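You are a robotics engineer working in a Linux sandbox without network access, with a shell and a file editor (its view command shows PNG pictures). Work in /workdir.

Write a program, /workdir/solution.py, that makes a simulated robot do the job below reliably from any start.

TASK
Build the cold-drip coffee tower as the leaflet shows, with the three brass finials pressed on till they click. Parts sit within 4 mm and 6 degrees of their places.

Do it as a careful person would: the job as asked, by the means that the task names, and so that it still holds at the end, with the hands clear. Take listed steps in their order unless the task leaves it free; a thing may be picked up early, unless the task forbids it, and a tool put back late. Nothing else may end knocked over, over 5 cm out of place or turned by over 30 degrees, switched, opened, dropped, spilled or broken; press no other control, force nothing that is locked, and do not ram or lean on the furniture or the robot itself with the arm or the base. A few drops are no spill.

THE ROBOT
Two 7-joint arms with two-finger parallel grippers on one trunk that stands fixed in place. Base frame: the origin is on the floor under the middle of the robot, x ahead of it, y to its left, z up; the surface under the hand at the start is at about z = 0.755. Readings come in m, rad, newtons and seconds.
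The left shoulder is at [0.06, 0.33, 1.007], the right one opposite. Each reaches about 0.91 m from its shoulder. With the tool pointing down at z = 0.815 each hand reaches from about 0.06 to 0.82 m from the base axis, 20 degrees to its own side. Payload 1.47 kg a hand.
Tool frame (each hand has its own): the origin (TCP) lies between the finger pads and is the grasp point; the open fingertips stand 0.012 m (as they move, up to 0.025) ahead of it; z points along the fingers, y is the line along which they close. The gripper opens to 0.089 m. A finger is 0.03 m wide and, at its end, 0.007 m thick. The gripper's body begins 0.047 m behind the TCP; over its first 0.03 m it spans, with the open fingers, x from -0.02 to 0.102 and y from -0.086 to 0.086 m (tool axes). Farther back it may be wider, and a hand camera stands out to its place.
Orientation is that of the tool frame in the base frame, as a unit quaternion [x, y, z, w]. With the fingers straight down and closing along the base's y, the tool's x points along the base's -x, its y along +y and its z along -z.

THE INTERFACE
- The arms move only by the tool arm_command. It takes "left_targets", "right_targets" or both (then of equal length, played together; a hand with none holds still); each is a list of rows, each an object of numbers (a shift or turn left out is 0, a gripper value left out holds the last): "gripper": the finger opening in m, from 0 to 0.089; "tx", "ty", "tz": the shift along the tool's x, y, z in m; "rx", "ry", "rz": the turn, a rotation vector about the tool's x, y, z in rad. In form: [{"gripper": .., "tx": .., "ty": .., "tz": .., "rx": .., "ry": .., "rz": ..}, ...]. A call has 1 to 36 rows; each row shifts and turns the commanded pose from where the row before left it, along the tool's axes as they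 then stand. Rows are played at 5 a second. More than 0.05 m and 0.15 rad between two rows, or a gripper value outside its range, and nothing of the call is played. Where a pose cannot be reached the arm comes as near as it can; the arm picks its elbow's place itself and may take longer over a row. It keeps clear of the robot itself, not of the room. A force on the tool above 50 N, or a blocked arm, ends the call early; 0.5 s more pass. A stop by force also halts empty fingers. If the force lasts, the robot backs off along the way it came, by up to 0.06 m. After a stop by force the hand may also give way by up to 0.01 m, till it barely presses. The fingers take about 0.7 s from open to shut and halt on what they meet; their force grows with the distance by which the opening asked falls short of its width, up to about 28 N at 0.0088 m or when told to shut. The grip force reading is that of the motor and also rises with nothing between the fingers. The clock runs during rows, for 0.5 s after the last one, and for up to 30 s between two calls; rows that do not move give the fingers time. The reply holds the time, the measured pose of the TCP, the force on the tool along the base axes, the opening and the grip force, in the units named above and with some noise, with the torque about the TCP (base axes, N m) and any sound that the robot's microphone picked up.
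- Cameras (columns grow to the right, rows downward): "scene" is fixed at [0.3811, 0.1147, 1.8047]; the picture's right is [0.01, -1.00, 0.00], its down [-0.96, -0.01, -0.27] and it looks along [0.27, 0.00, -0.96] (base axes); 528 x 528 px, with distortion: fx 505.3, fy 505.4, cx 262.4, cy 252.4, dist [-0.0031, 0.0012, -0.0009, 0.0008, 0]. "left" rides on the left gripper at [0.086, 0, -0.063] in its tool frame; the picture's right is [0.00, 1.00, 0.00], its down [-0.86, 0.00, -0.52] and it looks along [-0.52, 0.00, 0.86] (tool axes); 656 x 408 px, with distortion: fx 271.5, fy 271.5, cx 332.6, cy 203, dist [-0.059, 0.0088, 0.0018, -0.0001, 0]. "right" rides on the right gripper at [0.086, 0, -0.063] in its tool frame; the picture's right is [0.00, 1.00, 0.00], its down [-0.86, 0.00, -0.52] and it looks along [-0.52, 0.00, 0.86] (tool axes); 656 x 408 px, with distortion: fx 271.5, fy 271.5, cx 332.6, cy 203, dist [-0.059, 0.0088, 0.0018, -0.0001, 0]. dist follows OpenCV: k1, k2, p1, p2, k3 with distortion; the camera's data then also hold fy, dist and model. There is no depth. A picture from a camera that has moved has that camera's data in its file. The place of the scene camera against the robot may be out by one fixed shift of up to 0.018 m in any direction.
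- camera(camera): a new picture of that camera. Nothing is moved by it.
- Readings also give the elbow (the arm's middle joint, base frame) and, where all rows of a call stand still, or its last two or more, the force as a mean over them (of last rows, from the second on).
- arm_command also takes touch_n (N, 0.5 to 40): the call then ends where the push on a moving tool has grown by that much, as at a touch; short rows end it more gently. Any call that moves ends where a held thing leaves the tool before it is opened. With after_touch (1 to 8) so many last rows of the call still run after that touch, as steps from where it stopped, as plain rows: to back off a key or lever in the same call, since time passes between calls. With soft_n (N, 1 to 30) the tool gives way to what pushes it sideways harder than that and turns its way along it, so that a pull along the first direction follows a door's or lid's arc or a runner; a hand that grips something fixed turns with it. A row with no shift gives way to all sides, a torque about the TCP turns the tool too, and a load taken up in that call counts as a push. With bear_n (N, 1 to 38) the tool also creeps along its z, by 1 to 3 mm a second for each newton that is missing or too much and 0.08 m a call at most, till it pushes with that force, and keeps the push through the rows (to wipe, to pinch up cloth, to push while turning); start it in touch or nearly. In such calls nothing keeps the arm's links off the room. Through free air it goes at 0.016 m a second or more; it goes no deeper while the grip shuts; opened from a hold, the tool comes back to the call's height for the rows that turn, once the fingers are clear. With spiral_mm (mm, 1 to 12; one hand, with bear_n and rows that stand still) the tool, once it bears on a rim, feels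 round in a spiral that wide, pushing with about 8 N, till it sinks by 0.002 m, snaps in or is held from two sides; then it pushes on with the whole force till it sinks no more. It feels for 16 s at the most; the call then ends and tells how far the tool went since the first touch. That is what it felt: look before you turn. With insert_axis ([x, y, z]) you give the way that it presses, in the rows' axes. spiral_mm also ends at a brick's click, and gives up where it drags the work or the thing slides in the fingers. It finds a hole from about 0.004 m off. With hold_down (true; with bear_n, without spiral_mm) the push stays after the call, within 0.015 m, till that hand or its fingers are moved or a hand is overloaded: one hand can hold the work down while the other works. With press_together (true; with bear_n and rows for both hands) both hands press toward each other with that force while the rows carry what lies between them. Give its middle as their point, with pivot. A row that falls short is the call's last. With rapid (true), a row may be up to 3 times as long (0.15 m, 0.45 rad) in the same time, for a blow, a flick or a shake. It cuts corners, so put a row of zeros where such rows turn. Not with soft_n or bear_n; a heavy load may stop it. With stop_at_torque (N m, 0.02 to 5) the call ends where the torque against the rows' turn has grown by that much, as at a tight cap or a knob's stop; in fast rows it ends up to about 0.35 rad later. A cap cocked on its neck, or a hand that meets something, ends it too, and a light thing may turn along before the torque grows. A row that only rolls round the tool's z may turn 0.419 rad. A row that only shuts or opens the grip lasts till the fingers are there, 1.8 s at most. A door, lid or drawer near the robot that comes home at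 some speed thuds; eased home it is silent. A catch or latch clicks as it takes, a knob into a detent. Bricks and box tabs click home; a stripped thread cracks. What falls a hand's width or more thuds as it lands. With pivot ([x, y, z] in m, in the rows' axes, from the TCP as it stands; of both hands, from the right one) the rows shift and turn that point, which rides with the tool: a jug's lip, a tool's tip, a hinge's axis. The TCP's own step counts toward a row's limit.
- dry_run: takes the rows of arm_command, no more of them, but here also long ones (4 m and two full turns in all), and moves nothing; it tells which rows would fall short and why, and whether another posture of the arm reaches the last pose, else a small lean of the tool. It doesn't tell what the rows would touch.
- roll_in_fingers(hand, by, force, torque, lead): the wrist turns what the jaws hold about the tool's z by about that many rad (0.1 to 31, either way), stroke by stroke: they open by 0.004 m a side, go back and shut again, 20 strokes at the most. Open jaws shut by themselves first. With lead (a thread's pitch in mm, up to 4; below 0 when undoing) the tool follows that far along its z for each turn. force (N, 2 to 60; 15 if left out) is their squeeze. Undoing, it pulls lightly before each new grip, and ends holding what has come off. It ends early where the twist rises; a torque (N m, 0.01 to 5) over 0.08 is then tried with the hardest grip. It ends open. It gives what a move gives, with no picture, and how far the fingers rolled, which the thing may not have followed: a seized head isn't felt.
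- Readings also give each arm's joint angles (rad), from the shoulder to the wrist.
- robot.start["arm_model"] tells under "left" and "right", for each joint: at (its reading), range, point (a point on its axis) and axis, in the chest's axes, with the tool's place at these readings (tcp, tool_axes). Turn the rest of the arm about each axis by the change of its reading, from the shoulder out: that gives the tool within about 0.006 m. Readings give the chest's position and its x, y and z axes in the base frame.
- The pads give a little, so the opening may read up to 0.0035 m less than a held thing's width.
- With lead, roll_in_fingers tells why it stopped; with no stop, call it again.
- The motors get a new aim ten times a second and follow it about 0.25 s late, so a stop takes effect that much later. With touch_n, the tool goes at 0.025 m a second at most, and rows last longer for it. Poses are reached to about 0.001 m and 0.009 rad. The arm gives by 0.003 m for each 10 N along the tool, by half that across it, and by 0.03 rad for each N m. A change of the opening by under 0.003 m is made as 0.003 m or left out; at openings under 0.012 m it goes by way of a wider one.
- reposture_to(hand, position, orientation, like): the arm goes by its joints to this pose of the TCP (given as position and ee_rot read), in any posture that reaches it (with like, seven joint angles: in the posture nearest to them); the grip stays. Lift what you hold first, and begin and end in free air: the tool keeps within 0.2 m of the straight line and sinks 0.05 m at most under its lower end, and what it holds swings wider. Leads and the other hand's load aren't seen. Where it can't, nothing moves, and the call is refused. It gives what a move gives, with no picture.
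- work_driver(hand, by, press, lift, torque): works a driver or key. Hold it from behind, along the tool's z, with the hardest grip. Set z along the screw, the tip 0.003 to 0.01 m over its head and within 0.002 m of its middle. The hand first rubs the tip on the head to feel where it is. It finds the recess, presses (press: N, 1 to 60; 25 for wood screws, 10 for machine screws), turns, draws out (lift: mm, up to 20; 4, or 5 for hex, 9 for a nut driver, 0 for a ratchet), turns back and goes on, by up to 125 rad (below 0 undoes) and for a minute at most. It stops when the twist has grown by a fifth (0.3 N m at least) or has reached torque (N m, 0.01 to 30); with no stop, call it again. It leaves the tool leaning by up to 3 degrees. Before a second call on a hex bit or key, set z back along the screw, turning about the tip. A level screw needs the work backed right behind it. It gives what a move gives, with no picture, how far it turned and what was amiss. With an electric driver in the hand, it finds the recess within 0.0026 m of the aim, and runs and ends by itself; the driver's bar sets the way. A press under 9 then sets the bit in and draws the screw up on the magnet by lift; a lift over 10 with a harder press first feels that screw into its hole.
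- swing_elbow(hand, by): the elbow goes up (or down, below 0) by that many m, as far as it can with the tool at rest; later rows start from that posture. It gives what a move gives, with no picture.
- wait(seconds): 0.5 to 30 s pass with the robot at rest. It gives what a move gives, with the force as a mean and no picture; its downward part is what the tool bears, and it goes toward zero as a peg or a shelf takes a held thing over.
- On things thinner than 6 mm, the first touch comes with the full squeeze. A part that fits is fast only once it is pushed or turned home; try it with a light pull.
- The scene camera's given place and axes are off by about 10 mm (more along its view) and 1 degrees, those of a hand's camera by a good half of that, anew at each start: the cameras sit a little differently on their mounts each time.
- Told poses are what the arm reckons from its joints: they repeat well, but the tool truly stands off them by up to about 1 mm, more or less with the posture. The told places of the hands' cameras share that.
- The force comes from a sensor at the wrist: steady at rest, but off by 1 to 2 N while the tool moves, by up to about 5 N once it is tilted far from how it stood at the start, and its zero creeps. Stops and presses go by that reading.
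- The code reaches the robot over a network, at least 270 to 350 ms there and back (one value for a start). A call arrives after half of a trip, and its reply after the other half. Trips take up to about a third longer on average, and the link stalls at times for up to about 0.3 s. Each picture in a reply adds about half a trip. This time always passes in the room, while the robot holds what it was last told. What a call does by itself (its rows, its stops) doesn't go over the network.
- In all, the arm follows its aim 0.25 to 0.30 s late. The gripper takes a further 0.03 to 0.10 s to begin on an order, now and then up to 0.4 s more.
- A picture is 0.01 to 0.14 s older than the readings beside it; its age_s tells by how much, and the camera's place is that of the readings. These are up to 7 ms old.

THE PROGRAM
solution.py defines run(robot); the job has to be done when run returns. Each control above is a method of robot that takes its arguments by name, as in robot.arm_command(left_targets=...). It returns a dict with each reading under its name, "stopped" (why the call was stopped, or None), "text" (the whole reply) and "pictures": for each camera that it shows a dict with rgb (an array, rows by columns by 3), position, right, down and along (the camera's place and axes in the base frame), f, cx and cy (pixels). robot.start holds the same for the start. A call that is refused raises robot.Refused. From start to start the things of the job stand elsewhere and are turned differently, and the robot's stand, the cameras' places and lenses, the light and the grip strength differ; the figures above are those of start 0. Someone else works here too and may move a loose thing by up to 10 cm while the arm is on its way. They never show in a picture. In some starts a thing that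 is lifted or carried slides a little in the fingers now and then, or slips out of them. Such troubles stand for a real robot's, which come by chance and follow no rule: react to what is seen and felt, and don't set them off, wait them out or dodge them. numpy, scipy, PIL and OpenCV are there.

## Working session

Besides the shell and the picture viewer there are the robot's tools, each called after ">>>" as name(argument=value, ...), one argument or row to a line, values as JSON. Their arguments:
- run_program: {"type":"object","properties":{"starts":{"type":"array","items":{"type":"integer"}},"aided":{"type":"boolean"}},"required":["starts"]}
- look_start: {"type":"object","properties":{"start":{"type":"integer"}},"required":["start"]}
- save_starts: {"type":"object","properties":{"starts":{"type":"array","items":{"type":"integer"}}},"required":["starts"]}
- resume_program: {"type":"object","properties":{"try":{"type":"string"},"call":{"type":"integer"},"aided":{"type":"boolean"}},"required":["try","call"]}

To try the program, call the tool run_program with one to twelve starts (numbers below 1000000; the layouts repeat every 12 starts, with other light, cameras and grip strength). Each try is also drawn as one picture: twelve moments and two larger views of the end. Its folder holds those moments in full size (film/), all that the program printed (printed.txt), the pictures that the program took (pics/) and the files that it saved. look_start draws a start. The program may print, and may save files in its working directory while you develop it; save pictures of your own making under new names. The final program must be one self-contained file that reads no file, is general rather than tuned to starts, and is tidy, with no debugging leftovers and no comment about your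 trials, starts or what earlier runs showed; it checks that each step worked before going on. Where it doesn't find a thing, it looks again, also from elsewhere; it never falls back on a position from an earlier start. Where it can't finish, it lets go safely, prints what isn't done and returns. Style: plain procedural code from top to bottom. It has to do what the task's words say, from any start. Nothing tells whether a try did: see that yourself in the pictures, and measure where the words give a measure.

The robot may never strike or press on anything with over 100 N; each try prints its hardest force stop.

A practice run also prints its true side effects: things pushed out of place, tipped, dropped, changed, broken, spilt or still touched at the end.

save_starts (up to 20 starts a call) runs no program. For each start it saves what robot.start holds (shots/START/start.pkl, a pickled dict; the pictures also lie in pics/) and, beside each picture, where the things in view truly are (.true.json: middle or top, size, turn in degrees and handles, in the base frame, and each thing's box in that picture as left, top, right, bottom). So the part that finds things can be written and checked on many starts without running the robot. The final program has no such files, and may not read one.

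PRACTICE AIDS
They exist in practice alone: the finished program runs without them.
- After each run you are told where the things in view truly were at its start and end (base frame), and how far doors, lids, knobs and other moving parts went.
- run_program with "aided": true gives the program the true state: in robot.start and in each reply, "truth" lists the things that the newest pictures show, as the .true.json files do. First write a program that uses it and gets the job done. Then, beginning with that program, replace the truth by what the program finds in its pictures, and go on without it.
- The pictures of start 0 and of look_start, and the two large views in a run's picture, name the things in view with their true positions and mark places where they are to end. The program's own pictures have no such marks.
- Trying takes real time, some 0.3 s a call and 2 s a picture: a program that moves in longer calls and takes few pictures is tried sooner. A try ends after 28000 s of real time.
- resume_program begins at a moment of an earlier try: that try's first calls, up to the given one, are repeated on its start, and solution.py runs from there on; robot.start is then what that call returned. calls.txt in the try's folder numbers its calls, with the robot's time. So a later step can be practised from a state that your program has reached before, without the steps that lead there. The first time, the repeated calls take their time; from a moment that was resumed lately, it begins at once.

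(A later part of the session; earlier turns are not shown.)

>>> run_program(
  starts=[230,231,232,233,234,235,236,238],
)

```text
start 230: the program ran to its end; ended at 2219 s after 909 calls; force stops 0; side effects: ct nozzle on the floor; picture: runs/014_start230/film.png
truly, at the start (base frame, m): tower base middle [0.606, 0.007, 0.775], turned -91.0 degrees; dark post middle [0.641, 0.439, 0.822], turned -93.0 degrees; pale post middle [0.687, 0.384, 0.818], turned -93.0 degrees; dark post middle [0.635, 0.334, 0.822], turned -93.0 degrees; pale post middle [0.681, 0.287, 0.818], turned -93.0 degrees; dark post middle [0.629, 0.244, 0.822], turned -93.0 degrees; pale post middle [0.676, 0.197, 0.818], turned -93.0 degrees; tower bracket middle [0.536, 0.391, 0.765], turned -93.0 degrees; tower bracket middle [0.553, 0.272, 0.765], turned -33.0 degrees; amber carafe middle [0.66, -0.2, 0.801], turned -90.0 degrees; coffee chamber middle [0.66, -0.29, 0.794], turned -90.0 degrees; ceramic filter middle [0.525, -0.205, 0.793], turned -90.0 degrees; drip nozzle middle [0.432, -0.247, 0.775], turned 96.0 degrees; water reservoir middle [0.66, -0.38, 0.803], turned -90.0 degrees; reservoir lid middle [0.525, -0.385, 0.773], turned -90.0 degrees; brass finial middle [0.582, -0.245, 0.773], turned -90.0 degrees
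truly, at the end (base frame, m): tower base middle [0.606, 0.007, 0.775], turned -91.0 degrees; dark post middle [0.575, 0.063, 0.841], turned -150.0 degrees; pale post middle [0.575, 0.064, 0.947], turned -121.0 degrees; dark post middle [0.573, -0.048, 0.841], turned -180.0 degrees; pale post middle [0.573, -0.048, 0.947], turned -129.0 degrees; dark post middle [0.671, 0.006, 0.841], turned -131.0 degrees; pale post middle [0.671, 0.006, 0.947], turned -62.0 degrees; tower bracket middle [0.623, 0.007, 0.986], turned -91.0 degrees; tower bracket middle [0.599, 0.021, 0.884], turned 29.0 degrees; amber carafe middle [0.606, 0.006, 0.82], turned -108.0 degrees; coffee chamber middle [0.606, 0.007, 0.911], turned -18.0 degrees; ceramic filter middle [0.606, 0.007, 0.926], turned 12.0 degrees; water reservoir middle [0.66, -0.38, 0.803], turned -90.0 degrees; reservoir lid middle [0.525, -0.385, 0.773], turned -90.0 degrees; brass finial middle [0.573, -0.048, 1.004], turned 5.0 degrees; brass finial middle [0.575, 0.064, 1.004], turned -121.0 degrees
Not done: placing the nozzle, reservoir, lid.

real 3389 s

start 231: the program ran to its end; ended at 805 s after 307 calls; force stops 0; side effects: none; picture: runs/014_start231/film.png
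truly, at the start (base frame, m): tower base middle [0.611, -0.031, 0.775], turned -86.0 degrees; dark post middle [0.643, 0.372, 0.822], turned -96.0 degrees; pale post middle [0.686, 0.315, 0.818], turned -96.0 degrees; dark post middle [0.631, 0.268, 0.822], turned -96.0 degrees; pale post middle [0.675, 0.218, 0.818], turned -96.0 degrees; dark post middle [0.621, 0.179, 0.822], turned -96.0 degrees; pale post middle [0.665, 0.128, 0.818], turned -96.0 degrees; tower bracket middle [0.535, 0.33, 0.765], turned -96.0 degrees; tower bracket middle [0.546, 0.21, 0.765], turned -36.0 degrees; amber carafe middle [0.66, -0.25, 0.801], turned -90.0 degrees; coffee chamber middle [0.66, -0.34, 0.794], turned -90.0 degrees; ceramic filter middle [0.525, -0.255, 0.793], turned -90.0 degrees; drip nozzle middle [0.48, -0.302, 0.778], turned -70.0 degrees; water reservoir middle [0.66, -0.43, 0.803], turned -90.0 degrees; reservoir lid middle [0.525, -0.435, 0.773], turned -90.0 degrees; brass finial middle [0.582, -0.295, 0.773], turned -90.0 degrees
truly, at the end (base frame, m): tower base middle [0.611, -0.031, 0.775], turned -86.0 degrees; dark post middle [0.575, 0.023, 0.841], turned -117.0 degrees; pale post middle [0.575, 0.023, 0.947], turned -127.0 degrees; dark post middle [0.583, -0.088, 0.841], turned 175.0 degrees; pale post middle [0.583, -0.088, 0.947], turned 179.0 degrees; dark post middle [0.675, -0.026, 0.841], turned -147.0 degrees; pale post middle [0.676, -0.026, 0.947], turned -157.0 degrees; tower bracket middle [0.627, -0.03, 0.986], turned 94.0 degrees; tower bracket middle [0.602, -0.017, 0.884], turned 34.0 degrees; amber carafe middle [0.612, -0.031, 0.82], turned -112.0 degrees; coffee chamber middle [0.611, -0.03, 0.911], turned -21.0 degrees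; ceramic filter middle [0.611, -0.031, 0.926], turned -42.0 degrees; drip nozzle middle [0.611, -0.031, 0.989], turned -76.0 degrees; water reservoir middle [0.611, -0.031, 1.039], turned -102.0 degrees; reservoir lid middle [0.612, -0.03, 1.088], turned -111.0 degrees; brass finial middle [0.676, -0.026, 1.004], turned -134.0 degrees
The tower is built and its three finials have clicked.

real 1615 s

start 232: the program ran to its end; ended at 1263 s after 440 calls; force stops 0; side effects: none; picture: runs/014_start232/film.png
truly, at the start (base frame, m): tower base middle [0.625, 0.049, 0.775], turned -86.0 degrees; dark post middle [0.646, 0.464, 0.822], turned -93.0 degrees; pale post middle [0.692, 0.41, 0.818], turned -93.0 degrees; dark post middle [0.641, 0.36, 0.822], turned -93.0 degrees; pale post middle [0.688, 0.312, 0.818], turned -93.0 degrees; dark post middle [0.637, 0.27, 0.822], turned -93.0 degrees; pale post middle [0.683, 0.222, 0.818], turned -93.0 degrees; tower bracket middle [0.542, 0.415, 0.765], turned -93.0 degrees; tower bracket middle [0.56, 0.296, 0.765], turned -33.0 degrees; amber carafe middle [0.66, -0.15, 0.801], turned -90.0 degrees; coffee chamber middle [0.66, -0.24, 0.794], turned -90.0 degrees; ceramic filter middle [0.525, -0.155, 0.793], turned -90.0 degrees; drip nozzle middle [0.752, -0.282, 0.775], turned -50.0 degrees; water reservoir middle [0.66, -0.33, 0.803], turned -90.0 degrees; reservoir lid middle [0.525, -0.335, 0.773], turned -90.0 degrees; brass finial middle [0.582, -0.195, 0.773], turned -90.0 degrees
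truly, at the end (base frame, m): tower base middle [0.629, 0.046, 0.775], turned -89.0 degrees; dark post middle [0.597, -0.01, 0.841], turned 157.0 degrees; pale post middle [0.596, 0.102, 0.947], turned -126.0 degrees; dark post middle [0.693, 0.047, 0.841], turned -140.0 degrees; pale post middle [0.597, -0.01, 0.947], turned -126.0 degrees; dark post middle [0.596, 0.101, 0.841], turned 79.0 degrees; pale post middle [0.693, 0.047, 0.947], turned -157.0 degrees; tower bracket middle [0.645, 0.047, 0.986], turned -89.0 degrees; tower bracket middle [0.621, 0.06, 0.884], turned 30.0 degrees; amber carafe middle [0.629, 0.045, 0.82], turned -98.0 degrees; coffee chamber middle [0.628, 0.047, 0.911], turned -17.0 degrees; ceramic filter middle [0.628, 0.046, 0.926], turned -110.0 degrees; drip nozzle middle [0.629, 0.047, 0.989], turned -57.0 degrees; water reservoir middle [0.629, 0.047, 1.039], turned -7.0 degrees; reservoir lid middle [0.629, 0.047, 1.088], turned 4.0 degrees; brass finial middle [0.693, 0.047, 1.004], turned -130.0 degrees
The tower is built and its three finials have clicked.

real 2591 s

start 233: the program ran to its end; ended at 1308 s after 416 calls; force stops 0; side effects: none; picture: runs/014_start233/film.png
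truly, at the start (base frame, m): tower base middle [0.605, -0.023, 0.775], turned -95.0 degrees; dark post middle [0.64, 0.414, 0.822], turned -94.0 degrees; pale post middle [0.686, 0.359, 0.818], turned -94.0 degrees; dark post middle [0.634, 0.309, 0.822], turned -94.0 degrees; pale post middle [0.68, 0.261, 0.818], turned -94.0 degrees; dark post middle [0.628, 0.22, 0.822], turned -94.0 degrees; pale post middle [0.674, 0.172, 0.818], turned -94.0 degrees; tower bracket middle [0.536, 0.367, 0.765], turned -94.0 degrees; tower bracket middle [0.552, 0.247, 0.765], turned -34.0 degrees; amber carafe middle [0.66, -0.2, 0.801], turned -90.0 degrees; coffee chamber middle [0.66, -0.29, 0.794], turned -90.0 degrees; ceramic filter middle [0.525, -0.205, 0.793], turned -90.0 degrees; drip nozzle middle [0.433, -0.358, 0.775], turned 149.0 degrees; water reservoir middle [0.66, -0.38, 0.803], turned -90.0 degrees; reservoir lid middle [0.525, -0.385, 0.773], turned -90.0 degrees; brass finial middle [0.582, -0.245, 0.773], turned -90.0 degrees
truly, at the end (base frame, m): tower base middle [0.605, -0.023, 0.775], turned -95.0 degrees; dark post middle [0.577, 0.035, 0.841], turned -153.0 degrees; pale post middle [0.578, 0.036, 0.947], turned 96.0 degrees; dark post middle [0.568, -0.075, 0.841], turned -82.0 degrees; pale post middle [0.669, -0.028, 0.947], turned -163.0 degrees; dark post middle [0.669, -0.028, 0.841], turned -154.0 degrees; pale post middle [0.568, -0.076, 0.947], turned -32.0 degrees; tower bracket middle [0.621, -0.024, 0.986], turned -95.0 degrees; tower bracket middle [0.598, -0.008, 0.884], turned 25.0 degrees; amber carafe middle [0.605, -0.023, 0.82], turned -121.0 degrees; coffee chamber middle [0.604, -0.022, 0.911], turned -20.0 degrees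; ceramic filter middle [0.605, -0.023, 0.926], turned -90.0 degrees; drip nozzle middle [0.605, -0.023, 0.989], turned 118.0 degrees; water reservoir middle [0.605, -0.023, 1.039], turned -11.0 degrees; reservoir lid middle [0.605, -0.022, 1.088], turned 9.0 degrees; brass finial middle [0.578, 0.036, 1.004], turned -161.0 degrees
The tower is built and its three finials have clicked.

real 2536 s

start 234: the program ran to its end; ended at 2297 s after 896 calls; force stops 0; side effects: none; picture: runs/014_start234/film.png
truly, at the start (base frame, m): tower base middle [0.65, 0.102, 0.775], turned -100.0 degrees; dark post middle [0.673, 0.523, 0.822], turned -85.0 degrees; pale post middle [0.727, 0.475, 0.818], turned -85.0 degrees; dark post middle [0.683, 0.418, 0.822], turned -85.0 degrees; pale post middle [0.736, 0.378, 0.818], turned -85.0 degrees; dark post middle [0.691, 0.328, 0.822], turned -85.0 degrees; pale post middle [0.744, 0.288, 0.818], turned -85.0 degrees; tower bracket middle [0.577, 0.46, 0.765], turned -85.0 degrees; tower bracket middle [0.611, 0.344, 0.765], turned -25.0 degrees; amber carafe middle [0.717, -0.119, 0.801], turned -94.0 degrees; coffee chamber middle [0.711, -0.208, 0.794], turned -94.0 degrees; ceramic filter middle [0.582, -0.113, 0.793], turned -94.0 degrees; drip nozzle middle [0.534, -0.368, 0.775], turned -80.0 degrees; water reservoir middle [0.704, -0.298, 0.803], turned -94.0 degrees; reservoir lid middle [0.569, -0.293, 0.773], turned -94.0 degrees; brass finial middle [0.636, -0.158, 0.773], turned -94.0 degrees
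truly, at the end (base frame, m): tower base middle [0.65, 0.102, 0.775], turned -100.0 degrees; dark post middle [0.628, 0.162, 0.841], turned -152.0 degrees; pale post middle [0.608, 0.052, 0.947], turned -122.0 degrees; dark post middle [0.608, 0.053, 0.841], turned -112.0 degrees; pale post middle [0.628, 0.163, 0.947], turned -119.0 degrees; pale post middle [0.713, 0.09, 0.947], turned -135.0 degrees; tower bracket middle [0.666, 0.099, 0.986], turned -100.0 degrees; tower bracket middle [0.644, 0.117, 0.884], turned 20.0 degrees; amber carafe middle [0.65, 0.102, 0.82], turned -108.0 degrees; coffee chamber middle [0.649, 0.102, 0.911], turned -18.0 degrees; ceramic filter middle [0.65, 0.102, 0.926], turned 2.0 degrees; drip nozzle middle [0.534, -0.368, 0.775], turned -80.0 degrees; water reservoir middle [0.704, -0.298, 0.803], turned -94.0 degrees; reservoir lid middle [0.569, -0.293, 0.773], turned -94.0 degrees; brass finial middle [0.628, 0.163, 1.004], turned -53.0 degrees; brass finial middle [0.622, 0.078, 1.004], turned -47.0 degrees
Not done: placing the finial, nozzle, reservoir, lid.

real 3446 s

start 235: the program ran to its end; ended at 869 s after 326 calls; force stops 0; side effects: none; picture: runs/014_start235/film.png
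truly, at the start (base frame, m): tower base middle [0.589, -0.027, 0.775], turned -82.0 degrees; dark post middle [0.634, 0.373, 0.822], turned -90.0 degrees; pale post middle [0.684, 0.321, 0.818], turned -90.0 degrees; dark post middle [0.635, 0.268, 0.822], turned -90.0 degrees; pale post middle [0.685, 0.223, 0.818], turned -90.0 degrees; dark post middle [0.636, 0.178, 0.822], turned -90.0 degrees; pale post middle [0.685, 0.133, 0.818], turned -90.0 degrees; tower bracket middle [0.533, 0.318, 0.765], turned -90.0 degrees; tower bracket middle [0.558, 0.2, 0.765], turned -30.0 degrees; amber carafe middle [0.67, -0.254, 0.801], turned -91.0 degrees; coffee chamber middle [0.669, -0.344, 0.794], turned -91.0 degrees; ceramic filter middle [0.535, -0.257, 0.793], turned -91.0 degrees; drip nozzle middle [0.417, -0.395, 0.775], turned -124.0 degrees; water reservoir middle [0.667, -0.434, 0.803], turned -91.0 degrees; reservoir lid middle [0.532, -0.437, 0.773], turned -91.0 degrees; brass finial middle [0.591, -0.298, 0.773], turned -91.0 degrees
truly, at the end (base frame, m): tower base middle [0.589, -0.027, 0.775], turned -82.0 degrees; dark post middle [0.549, 0.023, 0.841], turned -122.0 degrees; pale post middle [0.549, 0.024, 0.947], turned -121.0 degrees; dark post middle [0.565, -0.087, 0.841], turned -179.0 degrees; pale post middle [0.565, -0.087, 0.947], turned -119.0 degrees; dark post middle [0.652, -0.018, 0.841], turned -100.0 degrees; pale post middle [0.653, -0.018, 0.947], turned -130.0 degrees; tower bracket middle [0.605, -0.025, 0.986], turned -82.0 degrees; tower bracket middle [0.579, -0.014, 0.884], turned 38.0 degrees; amber carafe middle [0.589, -0.027, 0.82], turned -111.0 degrees; coffee chamber middle [0.588, -0.027, 0.911], turned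 -20.0 degrees; ceramic filter middle [0.589, -0.028, 0.926], turned 19.0 degrees; drip nozzle middle [0.589, -0.027, 0.989], turned -107.0 degrees; water reservoir middle [0.589, -0.027, 1.039], turned -31.0 degrees; reservoir lid middle [0.589, -0.027, 1.088], turned -21.0 degrees; brass finial middle [0.653, -0.018, 1.004], turned -133.0 degrees
The tower is built and its three finials have clicked.

real 1685 s

start 236: the program ran to its end; ended at 1092 s after 378 calls; force stops 0; side effects: none; picture: runs/014_start236/film.png
truly, at the start (base frame, m): tower base middle [0.576, 0.093, 0.775], turned -90.0 degrees; dark post middle [0.644, 0.515, 0.822], turned -97.0 degrees; pale post middle [0.686, 0.457, 0.818], turned -97.0 degrees; dark post middle [0.631, 0.411, 0.822], turned -97.0 degrees; pale post middle [0.673, 0.36, 0.818], turned -97.0 degrees; dark post middle [0.619, 0.322, 0.822], turned -97.0 degrees; pale post middle [0.662, 0.271, 0.818], turned -97.0 degrees; tower bracket middle [0.536, 0.475, 0.765], turned -97.0 degrees; tower bracket middle [0.545, 0.355, 0.765], turned -37.0 degrees; amber carafe middle [0.66, -0.1, 0.801], turned -90.0 degrees; coffee chamber middle [0.66, -0.19, 0.794], turned -90.0 degrees; ceramic filter middle [0.525, -0.105, 0.793], turned -90.0 degrees; drip nozzle middle [0.451, -0.282, 0.775], turned 38.0 degrees; water reservoir middle [0.66, -0.28, 0.803], turned -90.0 degrees; reservoir lid middle [0.525, -0.285, 0.773], turned -90.0 degrees; brass finial middle [0.582, -0.145, 0.773], turned -90.0 degrees
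truly, at the end (base frame, m): tower base middle [0.576, 0.093, 0.775], turned -90.0 degrees; dark post middle [0.544, 0.149, 0.841], turned -133.0 degrees; pale post middle [0.544, 0.149, 0.947], turned -127.0 degrees; dark post middle [0.544, 0.038, 0.841], turned -168.0 degrees; pale post middle [0.544, 0.038, 0.947], turned -129.0 degrees; dark post middle [0.641, 0.093, 0.841], turned -139.0 degrees; pale post middle [0.641, 0.093, 0.947], turned -120.0 degrees; tower bracket middle [0.568, 0.108, 0.884], turned 30.0 degrees; tower bracket middle [0.593, 0.094, 0.986], turned -90.0 degrees; amber carafe middle [0.576, 0.093, 0.82], turned -77.0 degrees; coffee chamber middle [0.577, 0.094, 0.911], turned -21.0 degrees; ceramic filter middle [0.578, 0.094, 0.926], turned -171.0 degrees; drip nozzle middle [0.577, 0.093, 0.989], turned 2.0 degrees; reservoir lid middle [0.576, 0.094, 1.088], turned 171.0 degrees; brass finial middle [0.641, 0.093, 1.004], turned -134.0 degrees; brass finial middle [0.544, 0.038, 1.004], turned -43.0 degrees
The tower is built and its three finials have clicked.

real 2079 s

start 238: the program ran to its end; ended at 2223 s after 892 calls; force stops 0; side effects: ct nozzle on the floor; picture: runs/014_start238/film.png
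truly, at the start (base frame, m): tower base middle [0.667, 0.132, 0.775], turned -87.0 degrees; dark post middle [0.68, 0.571, 0.822], turned -88.0 degrees; pale post middle [0.731, 0.521, 0.818], turned -88.0 degrees; dark post middle [0.684, 0.466, 0.822], turned -88.0 degrees; pale post middle [0.735, 0.423, 0.818], turned -88.0 degrees; dark post middle [0.688, 0.376, 0.822], turned -88.0 degrees; pale post middle [0.739, 0.333, 0.818], turned -88.0 degrees; tower bracket middle [0.58, 0.512, 0.765], turned -88.0 degrees; tower bracket middle [0.609, 0.395, 0.765], turned -28.0 degrees; amber carafe middle [0.719, -0.063, 0.801], turned -91.0 degrees; coffee chamber middle [0.717, -0.153, 0.794], turned -91.0 degrees; ceramic filter middle [0.584, -0.066, 0.793], turned -91.0 degrees; drip nozzle middle [0.499, -0.127, 0.775], turned -155.0 degrees; water reservoir middle [0.715, -0.243, 0.803], turned -91.0 degrees; reservoir lid middle [0.58, -0.246, 0.773], turned -91.0 degrees; brass finial middle [0.64, -0.107, 0.773], turned -91.0 degrees
truly, at the end (base frame, m): 
Not done: placing the nozzle, reservoir, lid.

real 3443 s
```

```bash
cd /workdir; for s in 230 234 238; do echo "#### $s"; cut -c1-200 runs/014_start$s/brief.txt | sed 's/np.float64//g' | head -42; done
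```

```text
#### 230

  55.6 survey True pics 12 lacking [] real 512 s
 460.9 !! finial#12 thud stopped in row 6 (right hand): the held thing left the tool; the commanded pose 
 460.9   lower finial#12 False tries 0 foot-seat [ -90.4 -252.2  -42.9]
 474.8 recognise 1 5 s [('finial', [606.0, -260.0, 770.0], 90, 0.66)]
 560.7 !! finial#13 thud 
 560.7 DROP finial#13 row 8 [ 579. -234. 1066.]
 560.7   lower finial#13 False tries 0 foot-seat [   6.1 -294.2   44. ]
 574.6 recognise 1 5 s [('finial', [586.0, -294.0, 773.0], 0, 0.74)]
 626.9   sits finial#13 True ['a 0.42 off [-0.8 -0.7 -0.1] tilt 0.6', 'a 0.63 off [-0.1  0.6  2.1] tilt 0.3'] 
 645.3 == finial#14 right open 39.0 pick [ 613. -264.  787.] [-30.  -6.] place [ 581.  -64. 1012.] [119.  84.] seat cost 2.2 1.8 s
 670.9 !! finial#14 thud 
 670.9 DROP finial#14 row 18 [ 590. -115. 1051.]
 670.9   lower finial#14 False tries 0 foot-seat [ 17.7 -62.4  33.3]
 687.8 recognise 1 6 s [('finial', [590.0, -103.0, 765.0], 90, 0.49)]
 709.9 recognise 1 3 s [('finial', [589.0, -102.0, 765.0], 90, (0.46))]
 709.9 == finial#14 right open 39.0 pick [ 592. -111.  784.] [-73. -12.] place [ 535. -222.  789.] [-56. -12.] SPOT 90 hold (19, -20, 8) skew -0 cost 9.1 71.6 s
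 781.5 recognise 1 3 s [('finial', [533.0, -215.0, 770.0], 90, 0.65)]
 781.5 == finial#14 right open 39.0 pick [ 529. -208.  787.] [124.  -6.] place [ 581.  -64. 1012.] [119.  84.] seat cost 2.6 0.6 s
 796.6 !! finial#14 not there, a 0.05 
 813.0 recognise 1 3 s [('finial', [560.0, -300.0, 769.0], 90, 0.49)]
 824.8 recognise 1 3 s [('finial', [560.0, -300.0, 770.0], 90, 0.56)]
 824.8 == finial#14 right open 28.0 pick [ 562. -304.  786.] [-73.   0.] place [ 651. -250.  786.] [77.  0.] SPOT 90 hold (19, -20, 8) skew 0 cost 11.6 25.1 s
 883.3 recognise 1 2 s [('finial', [651.0, -253.0, 770.0], 90, (0.52))]
 883.3 == finial#14 right open 44.8 pick [ 647. -262.  789.] [-112.  -12.] place [ 582.  -65. 1014.] [119.  78.] seat cost 4.3 0.8 s
 932.7   sits finial#14 True ['a 0.38 off [-0.1  1.3  0.5] tilt 0.5', 'a 0.58 off [-0.1  0.6  1.3] tilt 0.4'] 
 969.1 !! nozzle#15 thud 
 969.1 DROP nozzle#15 row 8 [ 457. -206. 1110.]
 969.1   lower nozzle#15 False tries 0 foot-seat [-147.1 -214.1   86.3]
 970.3 !! nozzle#15 thud 
 977.8 !! text right hand out of reach, approached as far as the arm can: row 9 (row 9: joint 2, 4 at its end (1 is at the shoulder); short by 0.026 m and 0.122 rad)
 979.0 !! text right hand out of reach, approached as far as the arm can: row 1
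 989.4 recognise 1 0 s []
1035.8 recognise 1 12 s []
1086.7 recognise 1 9 s []
1086.7 !! no plan nozzle#15
1112.7 recognise 1 6 s []
1161.3 recognise 1 8 s []
1213.0 recognise 1 8 s []
1213.0 !! no plan nozzle#15
1239.1 recognise 1 4 s []
1287.0 recognise 1 7 s []
#### 234

  59.5 survey True pics 12 lacking [] real 510 s
 364.6 !! pale post#9 thud 
 364.6 DROP pale post#9 row 12 [ 631.  119. 1072.]
 364.6   lower pale post#9 False tries 0 foot-seat [25.5 65.3 95.6]
 381.7 recognise 1 25 s [('pale post', [746.0, 202.0, 766.0], 90, (0.54))]
 429.3 == pale post#10 left open 42.0 pick [761. 191. 784.] [-36.  18.] place [609. 318. 790.] [-69.  18.] SPOT 90 hold (22, 60, 78) skew 0 cost 6.9 11.7 s
 477.5 recognise 1 37 s [('pale post', [602.0, 334.0, 771.0], 90, (0.71))]
 477.5 == pale post#10 left open 42.0 pick [610. 314. 787.] [-70.  -6.] place [632. 179. 968.] [-106.   84.] seat cost 1.8 0.9 s
 558.8 DROP bracket#11 row 3 [533. 496. 972.]
 558.8   lower bracket#11 False tries 0 foot-seat [-89.5 356.3 -40.2]
 573.0 recognise 1 13 s [('bracket', [555.0, 471.0, 765.0], 0, 0.63)]
 642.9 !! finial#12 thud 
 642.9 DROP finial#12 row 8 [ 681.   -5. 1038.]
 642.9   lower finial#12 False tries 0 foot-seat [-32.5 -95.8  14.9]
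 657.3 recognise 1 7 s [('finial', [624.0, -137.0, 770.0], 90, 0.56)]
 748.3 DROP finial#13 row 13 [ 624.  130. 1068.]
 748.3   lower finial#13 False tries 0 foot-seat [ -0.7 -31.6  44.9]
 774.7 recognise 1 8 s []
 825.0 recognise 1 8 s []
 881.2 recognise 1 18 s []
 881.2 == finial#13 right open 39.0 pick [ 621. -147.  789.] [-104.  -12.] place [ 610.  169. 1014.] [-19.  78.] seat cost 3.0 0.6 s
 960.5 !! no plan finial#14
 979.0 recognise 1 4 s []
1026.8 recognise 1 8 s []
1083.2 recognise 1 19 s []
1083.2 !! no plan finial#14
1112.7 recognise 1 5 s []
1161.1 recognise 1 7 s []
1215.8 recognise 1 11 s []
1215.8 !! no plan finial#14
1242.1 recognise 1 6 s []
1293.1 recognise 1 9 s []
1350.2 recognise 1 12 s []
1350.2 !! no plan finial#14
1380.8 recognise 1 5 s []
1429.2 recognise 1 8 s []
1486.2 recognise 1 12 s []
1486.2 !! no plan finial#14
1516.7 recognise 1 5 s []
1565.6 recognise 1 9 s []
1623.7 recognise 1 12 s []
#### 238

  58.0 survey True pics 12 lacking [] real 507 s
 267.3 DROP chamber#6 row 1 [ 713. -152.  935.]
 267.3   lower chamber#6 False tries 0 foot-seat [  48.8 -286.7    0.5]
 284.9 recognise 1 46 s [('chamber', [718.0, -153.0, 794.0], 0, 0.68)]
 358.5 DROP filter#7 row 3 [603. -21. 974.]
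 358.5   lower filter#7 False tries 0 foot-seat [ -65.  -156.     2.1]
 372.9 recognise 1 51 s [('filter', [588.0, -44.0, 793.0], 0, 0.72)]
 493.4 !! pale post#9 thud 
 493.4 DROP pale post#9 row 14 [ 644.  108. 1072.]
 493.4   lower pale post#9 False tries 0 foot-seat [ 7.3 32.  95.7]
 510.1 recognise 1 28 s [('pale post', [541.0, -41.0, 774.0], 87, (0.72))]
 564.8 == pale post#10 right open 47.8 pick [534. -16. 790.] [ 97. -24.] place [617. 190. 975.] [-8. 63.] seat cost 4.1 12.0 s
 823.1 !! finial#14 thud stopped in row 11 (right hand): the held thing left the tool; the commanded pose
 823.1   lower finial#14 False tries 0 foot-seat [ -58.7 -169.    38.3]
 846.5 recognise 1 2 s [('finial', [628.0, -28.0, 769.0], 87, 0.54)]
 846.5 == finial#14 right open 44.8 pick [630. -38. 788.] [-80. -12.] place [ 623.   85. 1015.] [-35.  75.] seat cost 4.3 2.4 s
 909.9 == nozzle#15 left open 46.4 pick [ 470. -125.  784.] [-185.  -18.] place [ 675. -166.  806.] [-40.  29.] SPOT 66 hold (26.4, 27, 35) skew 0 cost 3.6 5.1 s
 937.1 !! nozzle#15 None stopped in row 5 (left hand): the held thing left the tool; the commanded pose i
 937.1   lower nozzle#15 False tries 0 foot-seat [-107.1   36.7   83. ]
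 938.6 !! nozzle#15 thud 
 958.2 recognise 1 1 s []
1004.8 recognise 1 11 s []
1061.3 recognise 1 7 s []
1061.3 !! no plan nozzle#15
1083.5 recognise 1 4 s []
1130.8 recognise 1 9 s []
1185.5 recognise 1 6 s []
1185.5 !! no plan nozzle#15
1210.8 recognise 1 5 s []
1264.8 recognise 1 6 s []
1319.6 recognise 1 7 s []
1319.6 !! no plan nozzle#15
1342.1 recognise 1 4 s []
1389.2 recognise 1 5 s []
1443.3 recognise 1 7 s []
1443.3 !! no plan nozzle#15
1475.6 recognise 1 6 s []
1524.5 recognise 1 5 s []
1578.8 recognise 1 7 s []
1578.8 !! no plan nozzle#15
1601.3 recognise 1 4 s []
```

```bash
cd /workdir; for d in runs/01[034]_*; do python - "$d" <<'EOF'
import sys,re
d=sys.argv[1]; L=open(d+'/brief.txt').read().replace('np.float64','').splitlines()
for i,l in enumerate(L):
    if ' lower ' in l and 'False' in l and 'DROP' not in L[i-1]:
        rec=[x for x in L[i+1:i+8] if 'recognise' in x][:3]
        hit=next((x for x in rec if '[(' in x),'')
        print(d[5:].replace('_start','/'),re.sub(r'\s+',' ',l[8:]).replace('lower ','').replace('foot-seat',''),'|',(re.search(r'row \d+',L[i-1]) or [''])[0],'|',hit[hit.find('[('):][:70] if hit else 'NOT FOUND')
EOF
done
```

```text
010/204  finial#12 False tries 0  [ -94.1 -214.9 -21.2] | row 8 | [('finial', [628.0, -177.0, 769.0], 78, 0.39)]
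010/207  lid#17 False tries 0  [ -86.3 -404.2 -155.8] | row 5 | [('lid', [525.0, -433.0, 774.0], 0, 0.73)]
010/209  pale post#8 False tries 0  [ 4.4 176.1 1.1] | row 5 | [('pale post', [659.0, 85.0, 767.0], 90, (0.68))]
010/209  pale post#8 False tries 0  [ 6.3 143.9 7.3] | row 9 | [('pale post', [695.0, 165.0, 822.0], 22, (0.58))]
010/210  finial#14 False tries 0  [ 4.2 -28.4 34.1] | row 15 | [('finial', [524.0, 34.0, 765.0], 89, 0.48)]
010/210  lid#17 False tries 0  [ -40.6 -209.4 21.5] | row 17 | [('lid', [624.0, -96.0, 774.0], 146, 0.74)]
010/212  carafe#1 False tries 0  [-6.5 7.3 38.5] | row 10 | NOT FOUND
010/213  finial#14 False tries 0  [ 2.3 -331. -76.8] | row 5 | [('finial', [582.0, -191.0, 773.0], 0, 0.74)]
013/204  bracket#11 False tries 0  [-109. 373.6 0.8] | row 7 | [('bracket', [570.0, 466.0, 765.0], 0, 0.63)]
013/209  pale post#10 False tries 0  [-110. 185.4 -19.1] | row 13 | [('pale post', [324.0, 521.0, 813.0], 0, 0.49)]
013/212  lid#17 False tries 0  [-11.1 -84.1 27.9] | row 19 | [('lid', [658.0, 24.0, 781.0], 39, 0.59)]
013/212  lid#17 False tries 0  [-121.2 -46.1 -90.9] | row 12 | NOT FOUND
013/217  bracket#11 False tries 0  [-114.4 345.6 -53.3] | row 5 | [('bracket', [562.0, 312.0, 765.0], 0, 0.59)]
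013/220  finial#12 False tries 0  [-106.9 -248.9 -93.9] | row 4 | [('finial', [576.0, -192.0, 773.0], 0, 0.76)]
014/230  finial#12 False tries 0  [ -90.4 -252.2 -42.9] | row 6 | [('finial', [606.0, -260.0, 770.0], 90, 0.66)]
014/232  dark post#4 False tries 6  [-0. -1.5 27.9] |  | [('dark post', [589.0, -346.0, 822.0], 0, 0.78)]
014/233  pale post#8 False tries 0  [ 3.6 153.2 7.2] | row 6 | [('pale post', [672.0, 157.0, 823.0], 16, (0.58))]
014/236  lid#17 False tries 0  [ -27.4 -211.2 20.9] | row 15 | [('lid', [672.0, -204.0, 775.0], 147, 0.74)]
014/238  finial#14 False tries 0  [ -58.7 -169. 38.3] | row 11 | [('finial', [628.0, -28.0, 769.0], 87, 0.54)]
014/238  nozzle#15 False tries 0  [-107.1 36.7 83. ] | row 5 | NOT FOUND
```

View /workdir/runs/014_start238/film.png

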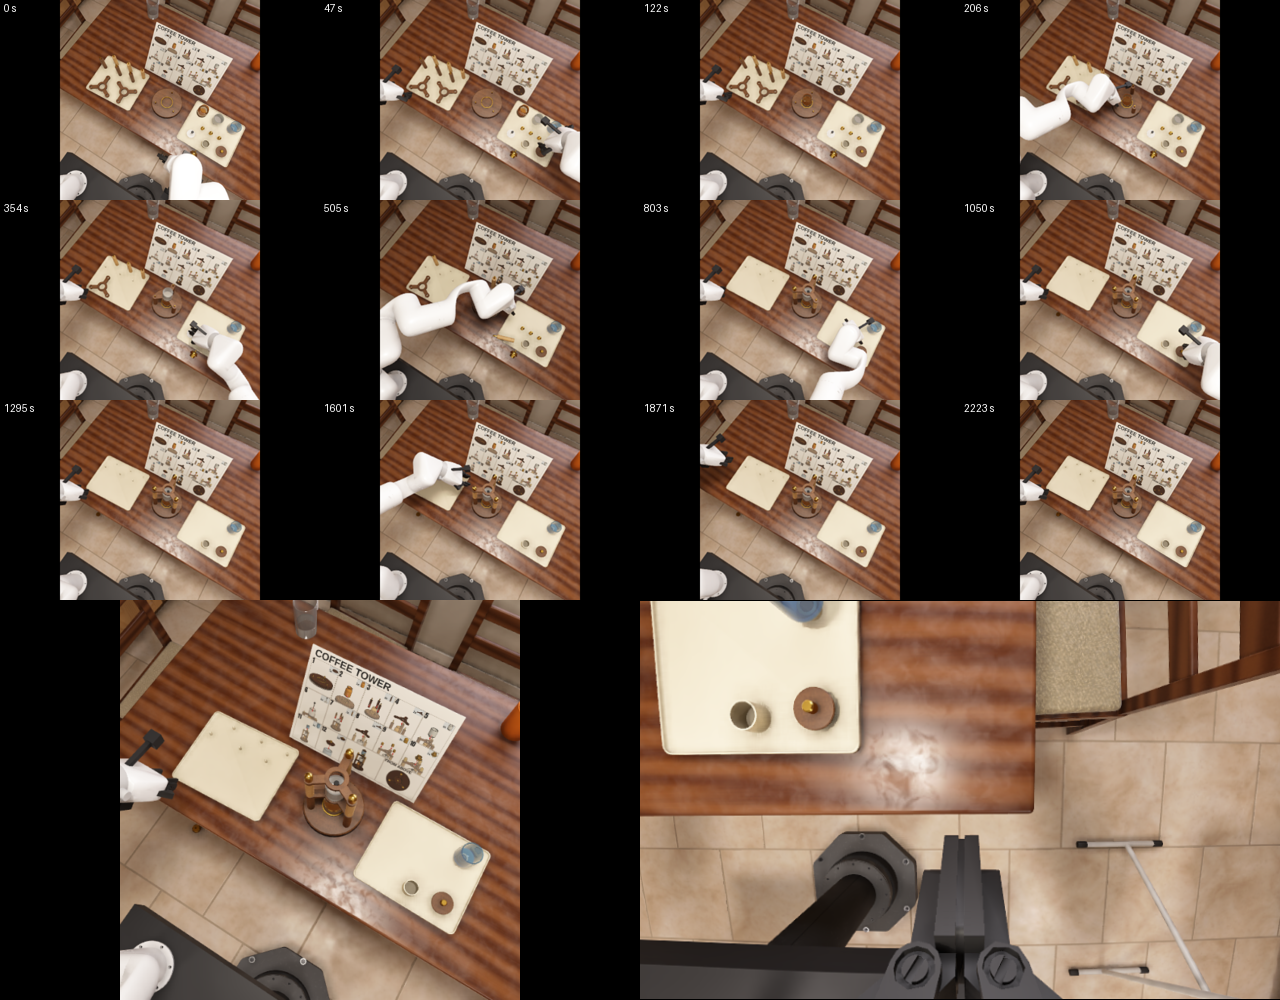

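```bash
cd /workdir; for s in 232 233 236; do echo "#### $s"; cut -c1-170 runs/014_start$s/brief.txt | sed 's/np.float64//g' | grep -v thud| head -36; done
```

```text
#### 232

  56.1 survey True pics 12 lacking [] real 497 s
 101.2 DROP carafe#1 row 2 [647. -85. 885.]
 101.2   lower carafe#1 False tries 0 foot-seat [  24.3 -132.8   55.3]
 114.2 recognise 1 45 s [('carafe', [659.0, -138.0, 802.0], 0, 0.72)]
 192.3 DROP dark post#2 row 6 [673. 108. 931.]
 192.3   lower dark post#2 False tries 0 foot-seat [-19.5  55.2  56. ]
 205.3 recognise 1 72 s [('dark post', [609.0, 138.0, 787.0], 69, (0.54))]
 285.2 DROP dark post#3 row 6 [626. 295. 980.]
 285.2   lower dark post#3 False tries 0 foot-seat [ 32.3 303.7 106. ]
 297.8 recognise 1 87 s [('dark post', [632.0, 343.0, 822.0], 0, 0.71)]
 356.7 == dark post#4 left open 47.4 pick [608. 116. 807.] [-103.    6.] place [588. 114. 868.] [-93.  75.] seat cost 4.8 20.4 s
 382.5 DROP dark post#4 row 4 [596. 115. 880.]
 382.5   lower dark post#4 False tries 0 foot-seat [12.9 42.  17.7]
 396.8 recognise 1 53 s [('dark post', [618.0, 99.0, 790.0], 90, (0.57))]
 396.8 == dark post#4 left open 42.0 pick [651. 137. 808.] [-131.   18.] place [ 603. -146.  790.] [-23.  18.] SPOT 90 hold (22, -4, 16) skew -0 cost 11.3 61.0 s
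 477.3 recognise 1 54 s [('dark post', [648.0, -166.0, 771.0], 90, (0.82))]
 477.3 == dark post#4 right open 42.0 pick [ 639. -162.  787.] [-23.  -6.] place [ 591. -361.  812.] [98. 84.] SPOT 0 hold (22, 32, 50) skew -0 cost 9.0 33.0 s
 548.1 recognise 1 58 s [('dark post', [588.0, -346.0, 822.0], 0, 0.79)]
 639.0   lower dark post#4 False tries 6 foot-seat [-0.  -1.5 27.9]
 680.4 recognise 1 31 s [('dark post', [589.0, -346.0, 822.0], 0, 0.78)]
 747.4   lower dark post#4 True tries 3 foot-seat [ 2.3 -0.8  0.4]
#### 233

  56.4 survey True pics 12 lacking [] real 495 s
 326.5 !! pale post#8 None stopped in row 6 (left hand): the held thing left the tool; the commanded pose i
 326.5   lower pale post#8 False tries 0 foot-seat [  3.6 153.2   7.2]
 343.4 recognise 1 8 s [('pale post', [672.0, 157.0, 823.0], 16, (0.58))]
 403.9 DROP pale post#9 row 12 [ 611.   92. 1072.]
 403.9   lower pale post#9 False tries 0 foot-seat [ 45.3 166.9  95.8]
 420.3 recognise 1 39 s [('pale post', [731.0, 85.0, 767.0], 90, (0.71))]
 420.3 == pale post#9 left open 42.0 pick [671. 151. 853.] [-100.    6.] place [565. -74. 977.] [-39.  22.] seat cost 0.3 11.0 s
 475.6 == pale post#10 left open 31.0 pick [729.  99. 783.] [-85.   6.] place [515. 236. 787.] [-75.   6.] SPOT 90 hold (22, 28, 46) skew -0 cost 21.7 55.8 s
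 475.6 !! == plain pale post#10 [ 565.  -73. 1053.] [729.  99. 853.] NONE goal 0.00 1.9 s
 475.6 !! == winding pale post#10 [ 565.  -73. 1053.] [729.  99. 853.] 2 0.2 s
 546.6 recognise 1 26 s [('pale post', [731.0, 86.0, 766.0], 90, (0.68))]
 546.6 == pale post#10 left open 31.0 pick [730.  99. 783.] [-85.   6.] place [515. 236. 787.] [-75.   6.] SPOT 90 hold (22, 28, 46) skew 0 cost 24.0 63.2 s
 601.1 recognise 1 28 s [('pale post', [731.0, 86.0, 767.0], 87, (0.7))]
 601.1 !! no plan pale post#10
 641.3 recognise 1 20 s [('pale post', [731.0, 85.0, 766.0], 90, (0.7))]
 641.3 == pale post#10 left open 43.7 pick [726. 130. 785.] [-65.  24.] place [506. 266. 790.] [-75.  24.] SPOT 90 hold (22, -4, 16) skew -20 cost 24.9 71.4 s
 686.9 DROP pale post#10 row 2 [644. 181. 835.]
 686.9   lower pale post#10 False tries 0 foot-seat [179.  -29.7  45.1]
 701.6 recognise 1 13 s [('pale post', [704.0, 115.0, 772.0], 100, (0.63))]
 701.6 == pale post#10 left open 42.0 pick [713.  96. 784.] [-66.  12.] place [520. 204. 787.] [-85.  22.] SPOT 90 hold (22, 60, 78) skew 0 cost 9.1 8.5 s
 757.9 recognise 1 25 s [('pale post', [520.0, 222.0, 772.0], 90, (0.7))]
 757.9 == pale post#10 left open 42.0 pick [522. 196. 790.] [-85. -24.] place [580.  55. 973.] [-100.   66.] seat cost 1.1 1.6 s
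 872.9 DROP finial#12 row 11 [ 656.  -56. 1054.]
 872.9   lower finial#12 False tries 0 foot-seat [-10.  -26.1  31.8]
 894.6 recognise 1 3 s [('finial', [644.0, -85.0, 790.0], 1, (0.44))]
 911.2 recognise 1 2 s [('finial', [645.0, -85.0, 792.0], 0, 0.6)]
1038.5 DROP finial#13 row 8 [ 580. -233. 1066.]
1038.5   lower finial#13 False tries 0 foot-seat [   4.6 -265.    44.7]
1052.8 recognise 1 3 s [('finial', [636.0, -260.0, 770.0], 90, 0.57)]
1132.6 == finial#14 right open 39.0 pick [ 627. -264.  789.] [-152.  -12.] place [ 576.  -94. 1014.] [117.  78.] seat cost 3.6 0.7 s
1185.6   sits finial#14 True ['a 0.37 off [ 1.   0.2 -0.7] tilt 0.5', 'a 0.51 off [ 0.  -0.2  1.7] tilt 0.2'] 
#### 236

  58.0 survey True pics 12 lacking [] real 502 s
 105.7 DROP carafe#1 row 4 [593.  57. 870.]
 105.7   lower carafe#1 False tries 0 foot-seat [ 19.3 -35.3  40.8]
 126.8 recognise 1 51 s [('carafe', [593.0, 30.0, 820.0], 0, 0.56)]
 210.5 DROP dark post#2 row 2 [624. 264. 928.]
 210.5   lower dark post#2 False tries 0 foot-seat [-18.6 171.4  55.4]
 223.7 recognise 1 73 s [('dark post', [618.0, 322.0, 821.0], 0, (0.68))]
 329.1 DROP dark post#4 row 5 [588. 316. 911.]
 329.1   lower dark post#4 False tries 0 foot-seat [ 46.5 166.4  37.8]
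 342.7 recognise 1 70 s [('dark post', [609.0, 384.0, 822.0], 0, 0.69)]
 388.4   grip dark post#4 a 0.59 slid [ -1.2   0.5 -13.1] 
 419.3 DROP bracket#5 row 6 [553. 271. 943.]
 419.3   lower bracket#5 False tries 0 foot-seat [-17.9 223.3  34.5]
 445.1 recognise 1 4 s [('bracket', [558.0, 307.0, 767.0], 3, 0.56)]
 651.6 == bracket#11 left open 41.2 pick [516. 327. 791.] [-25.  30.] place [ 554.  133. 1012.] [-60.  28.] seat cost 5.4 3.3 s
 947.4   lower lid#17 False tries 0 foot-seat [ -27.4 -211.2   20.9]
 962.0 recognise 1 19 s [('lid', [672.0, -204.0, 775.0], 147, 0.74)]
 962.0 == lid#17 right open 83.9 pick [ 673. -205.  787.] [-31. -24.] place [ 628. -145.  787.] [99. 73.] SPOT 50 hold (57, -20, 9) skew 11 cost 14.5 24.5 s
1015.4   grip lid#17 a 0.34 slid [-0.3  0.9 -9.1] 
1035.4 recognise 1 21 s [('lid', [637.0, -150.0, 774.0], 0, 0.82)]
```

```bash
cd /workdir; awk '$1>356 && $1<750' runs/014_start232/log.txt | grep -E "tower|grip|lower|touch|==" | cut -c1-150 | sed 's/q \[.*//' | head -60
```

```text
 356.7 == dark post#4 left open 47.4 pick [608. 116. 807.] [-103.    6.] place [588. 114. 868.] [-93.  75.] seat cost 4.8 20.4 s
 382.5   lower dark post#4 False tries 0 foot-seat [12.9 42.  17.7]
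 396.8 == dark post#4 left open 42.0 pick [651. 137. 808.] [-131.   18.] place [ 603. -146.  790.] [-23.  18.] SPOT 90 hold (22, -4, 16) skew -0 cost 
 451.6   grip dark post#4 a 0.78 slid [ 0.8 -0.5  1.1] 
 455.5   lower dark post#4 True tries 1 foot-seat [ 5.2 24.4  0.3]
 477.3 == dark post#4 right open 42.0 pick [ 639. -162.  787.] [-23.  -6.] place [ 591. -361.  812.] [98. 84.] SPOT 0 hold (22, 32, 50) skew -0 cost 9
 527.2   grip dark post#4 a 0.72 slid [ 0.2 -1.1  0.9] 
 531.4   lower dark post#4 True tries 1 foot-seat [-0.1 -0.4 -0.5]
 548.1 == dark post#4 right open 42.0 pick [ 586. -347.  855.] [30. 12.] place [586. 102. 874.] [29. 12.] seat cost 0.1 1.2 s
 597.1   grip dark post#4 a 0.76 slid [ 0.5  0.1 -0.4] 
 597.1   tower True a 0.44 seat moved [ 0.2 -1.1 -0. ] 
 604.4   grip dark post#4 a 0.75 slid [-0.  -0.1 -0.1] 
 604.4   tower True a 0.45 seat moved [ 0.6  0.  -0. ] 
 611.6   grip dark post#4 a 0.75 slid [-0.1 -0.  -0. ] 
 611.6   tower True a 0.47 seat moved [ 0.5 -0.2  0. ] 
 618.8   grip dark post#4 a 0.74 slid [-0.  -0.   0.1] 
 618.8   tower True a 0.50 seat moved [ 0.8  0.  -0. ] 
 626.1   grip dark post#4 a 0.73 slid [-0.3 -0.2  0. ] 
 626.1   tower True a 0.52 seat moved [ 0.9 -0.2 -0. ] 
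 633.4   grip dark post#4 a 0.72 slid [-0.  -0.   0.1] 
 633.4   tower True a 0.55 seat moved [ 0.6  0.2 -0. ] 
 639.0   lower dark post#4 False tries 6 foot-seat [-0.  -1.5 27.9]
 644.9   grip dark post#4 a 0.72 slid [-0.4 -0.  -0.3] 
 649.9   lower dark post#4 True tries 1 foot-seat [ 0.9 -0.6 -0.5]
 680.4 == dark post#4 right open 42.0 pick [ 587. -347.  855.] [30. 12.] place [589. 101. 874.] [29. 12.] seat cost 0.1 0.9 s
 727.9   grip dark post#4 a 0.73 slid [ 0.4  0.3 -2.3] 
 727.9   tower True a 0.57 seat moved [ 0.4 -0.2 -0. ] 
 734.9   grip dark post#4 a 0.72 slid [-0.  -0.  -0.1] 
 734.9   tower True a 0.57 seat moved [ 0.3 -0.2 -0. ] 
 742.2   grip dark post#4 a 0.72 slid [-0.2 -0.2  0.1] 
 742.2   tower True a 0.62 seat moved [ 0.9 -0.1 -0. ] 
 747.4   lower dark post#4 True tries 3 foot-seat [ 2.3 -0.8  0.4]
```

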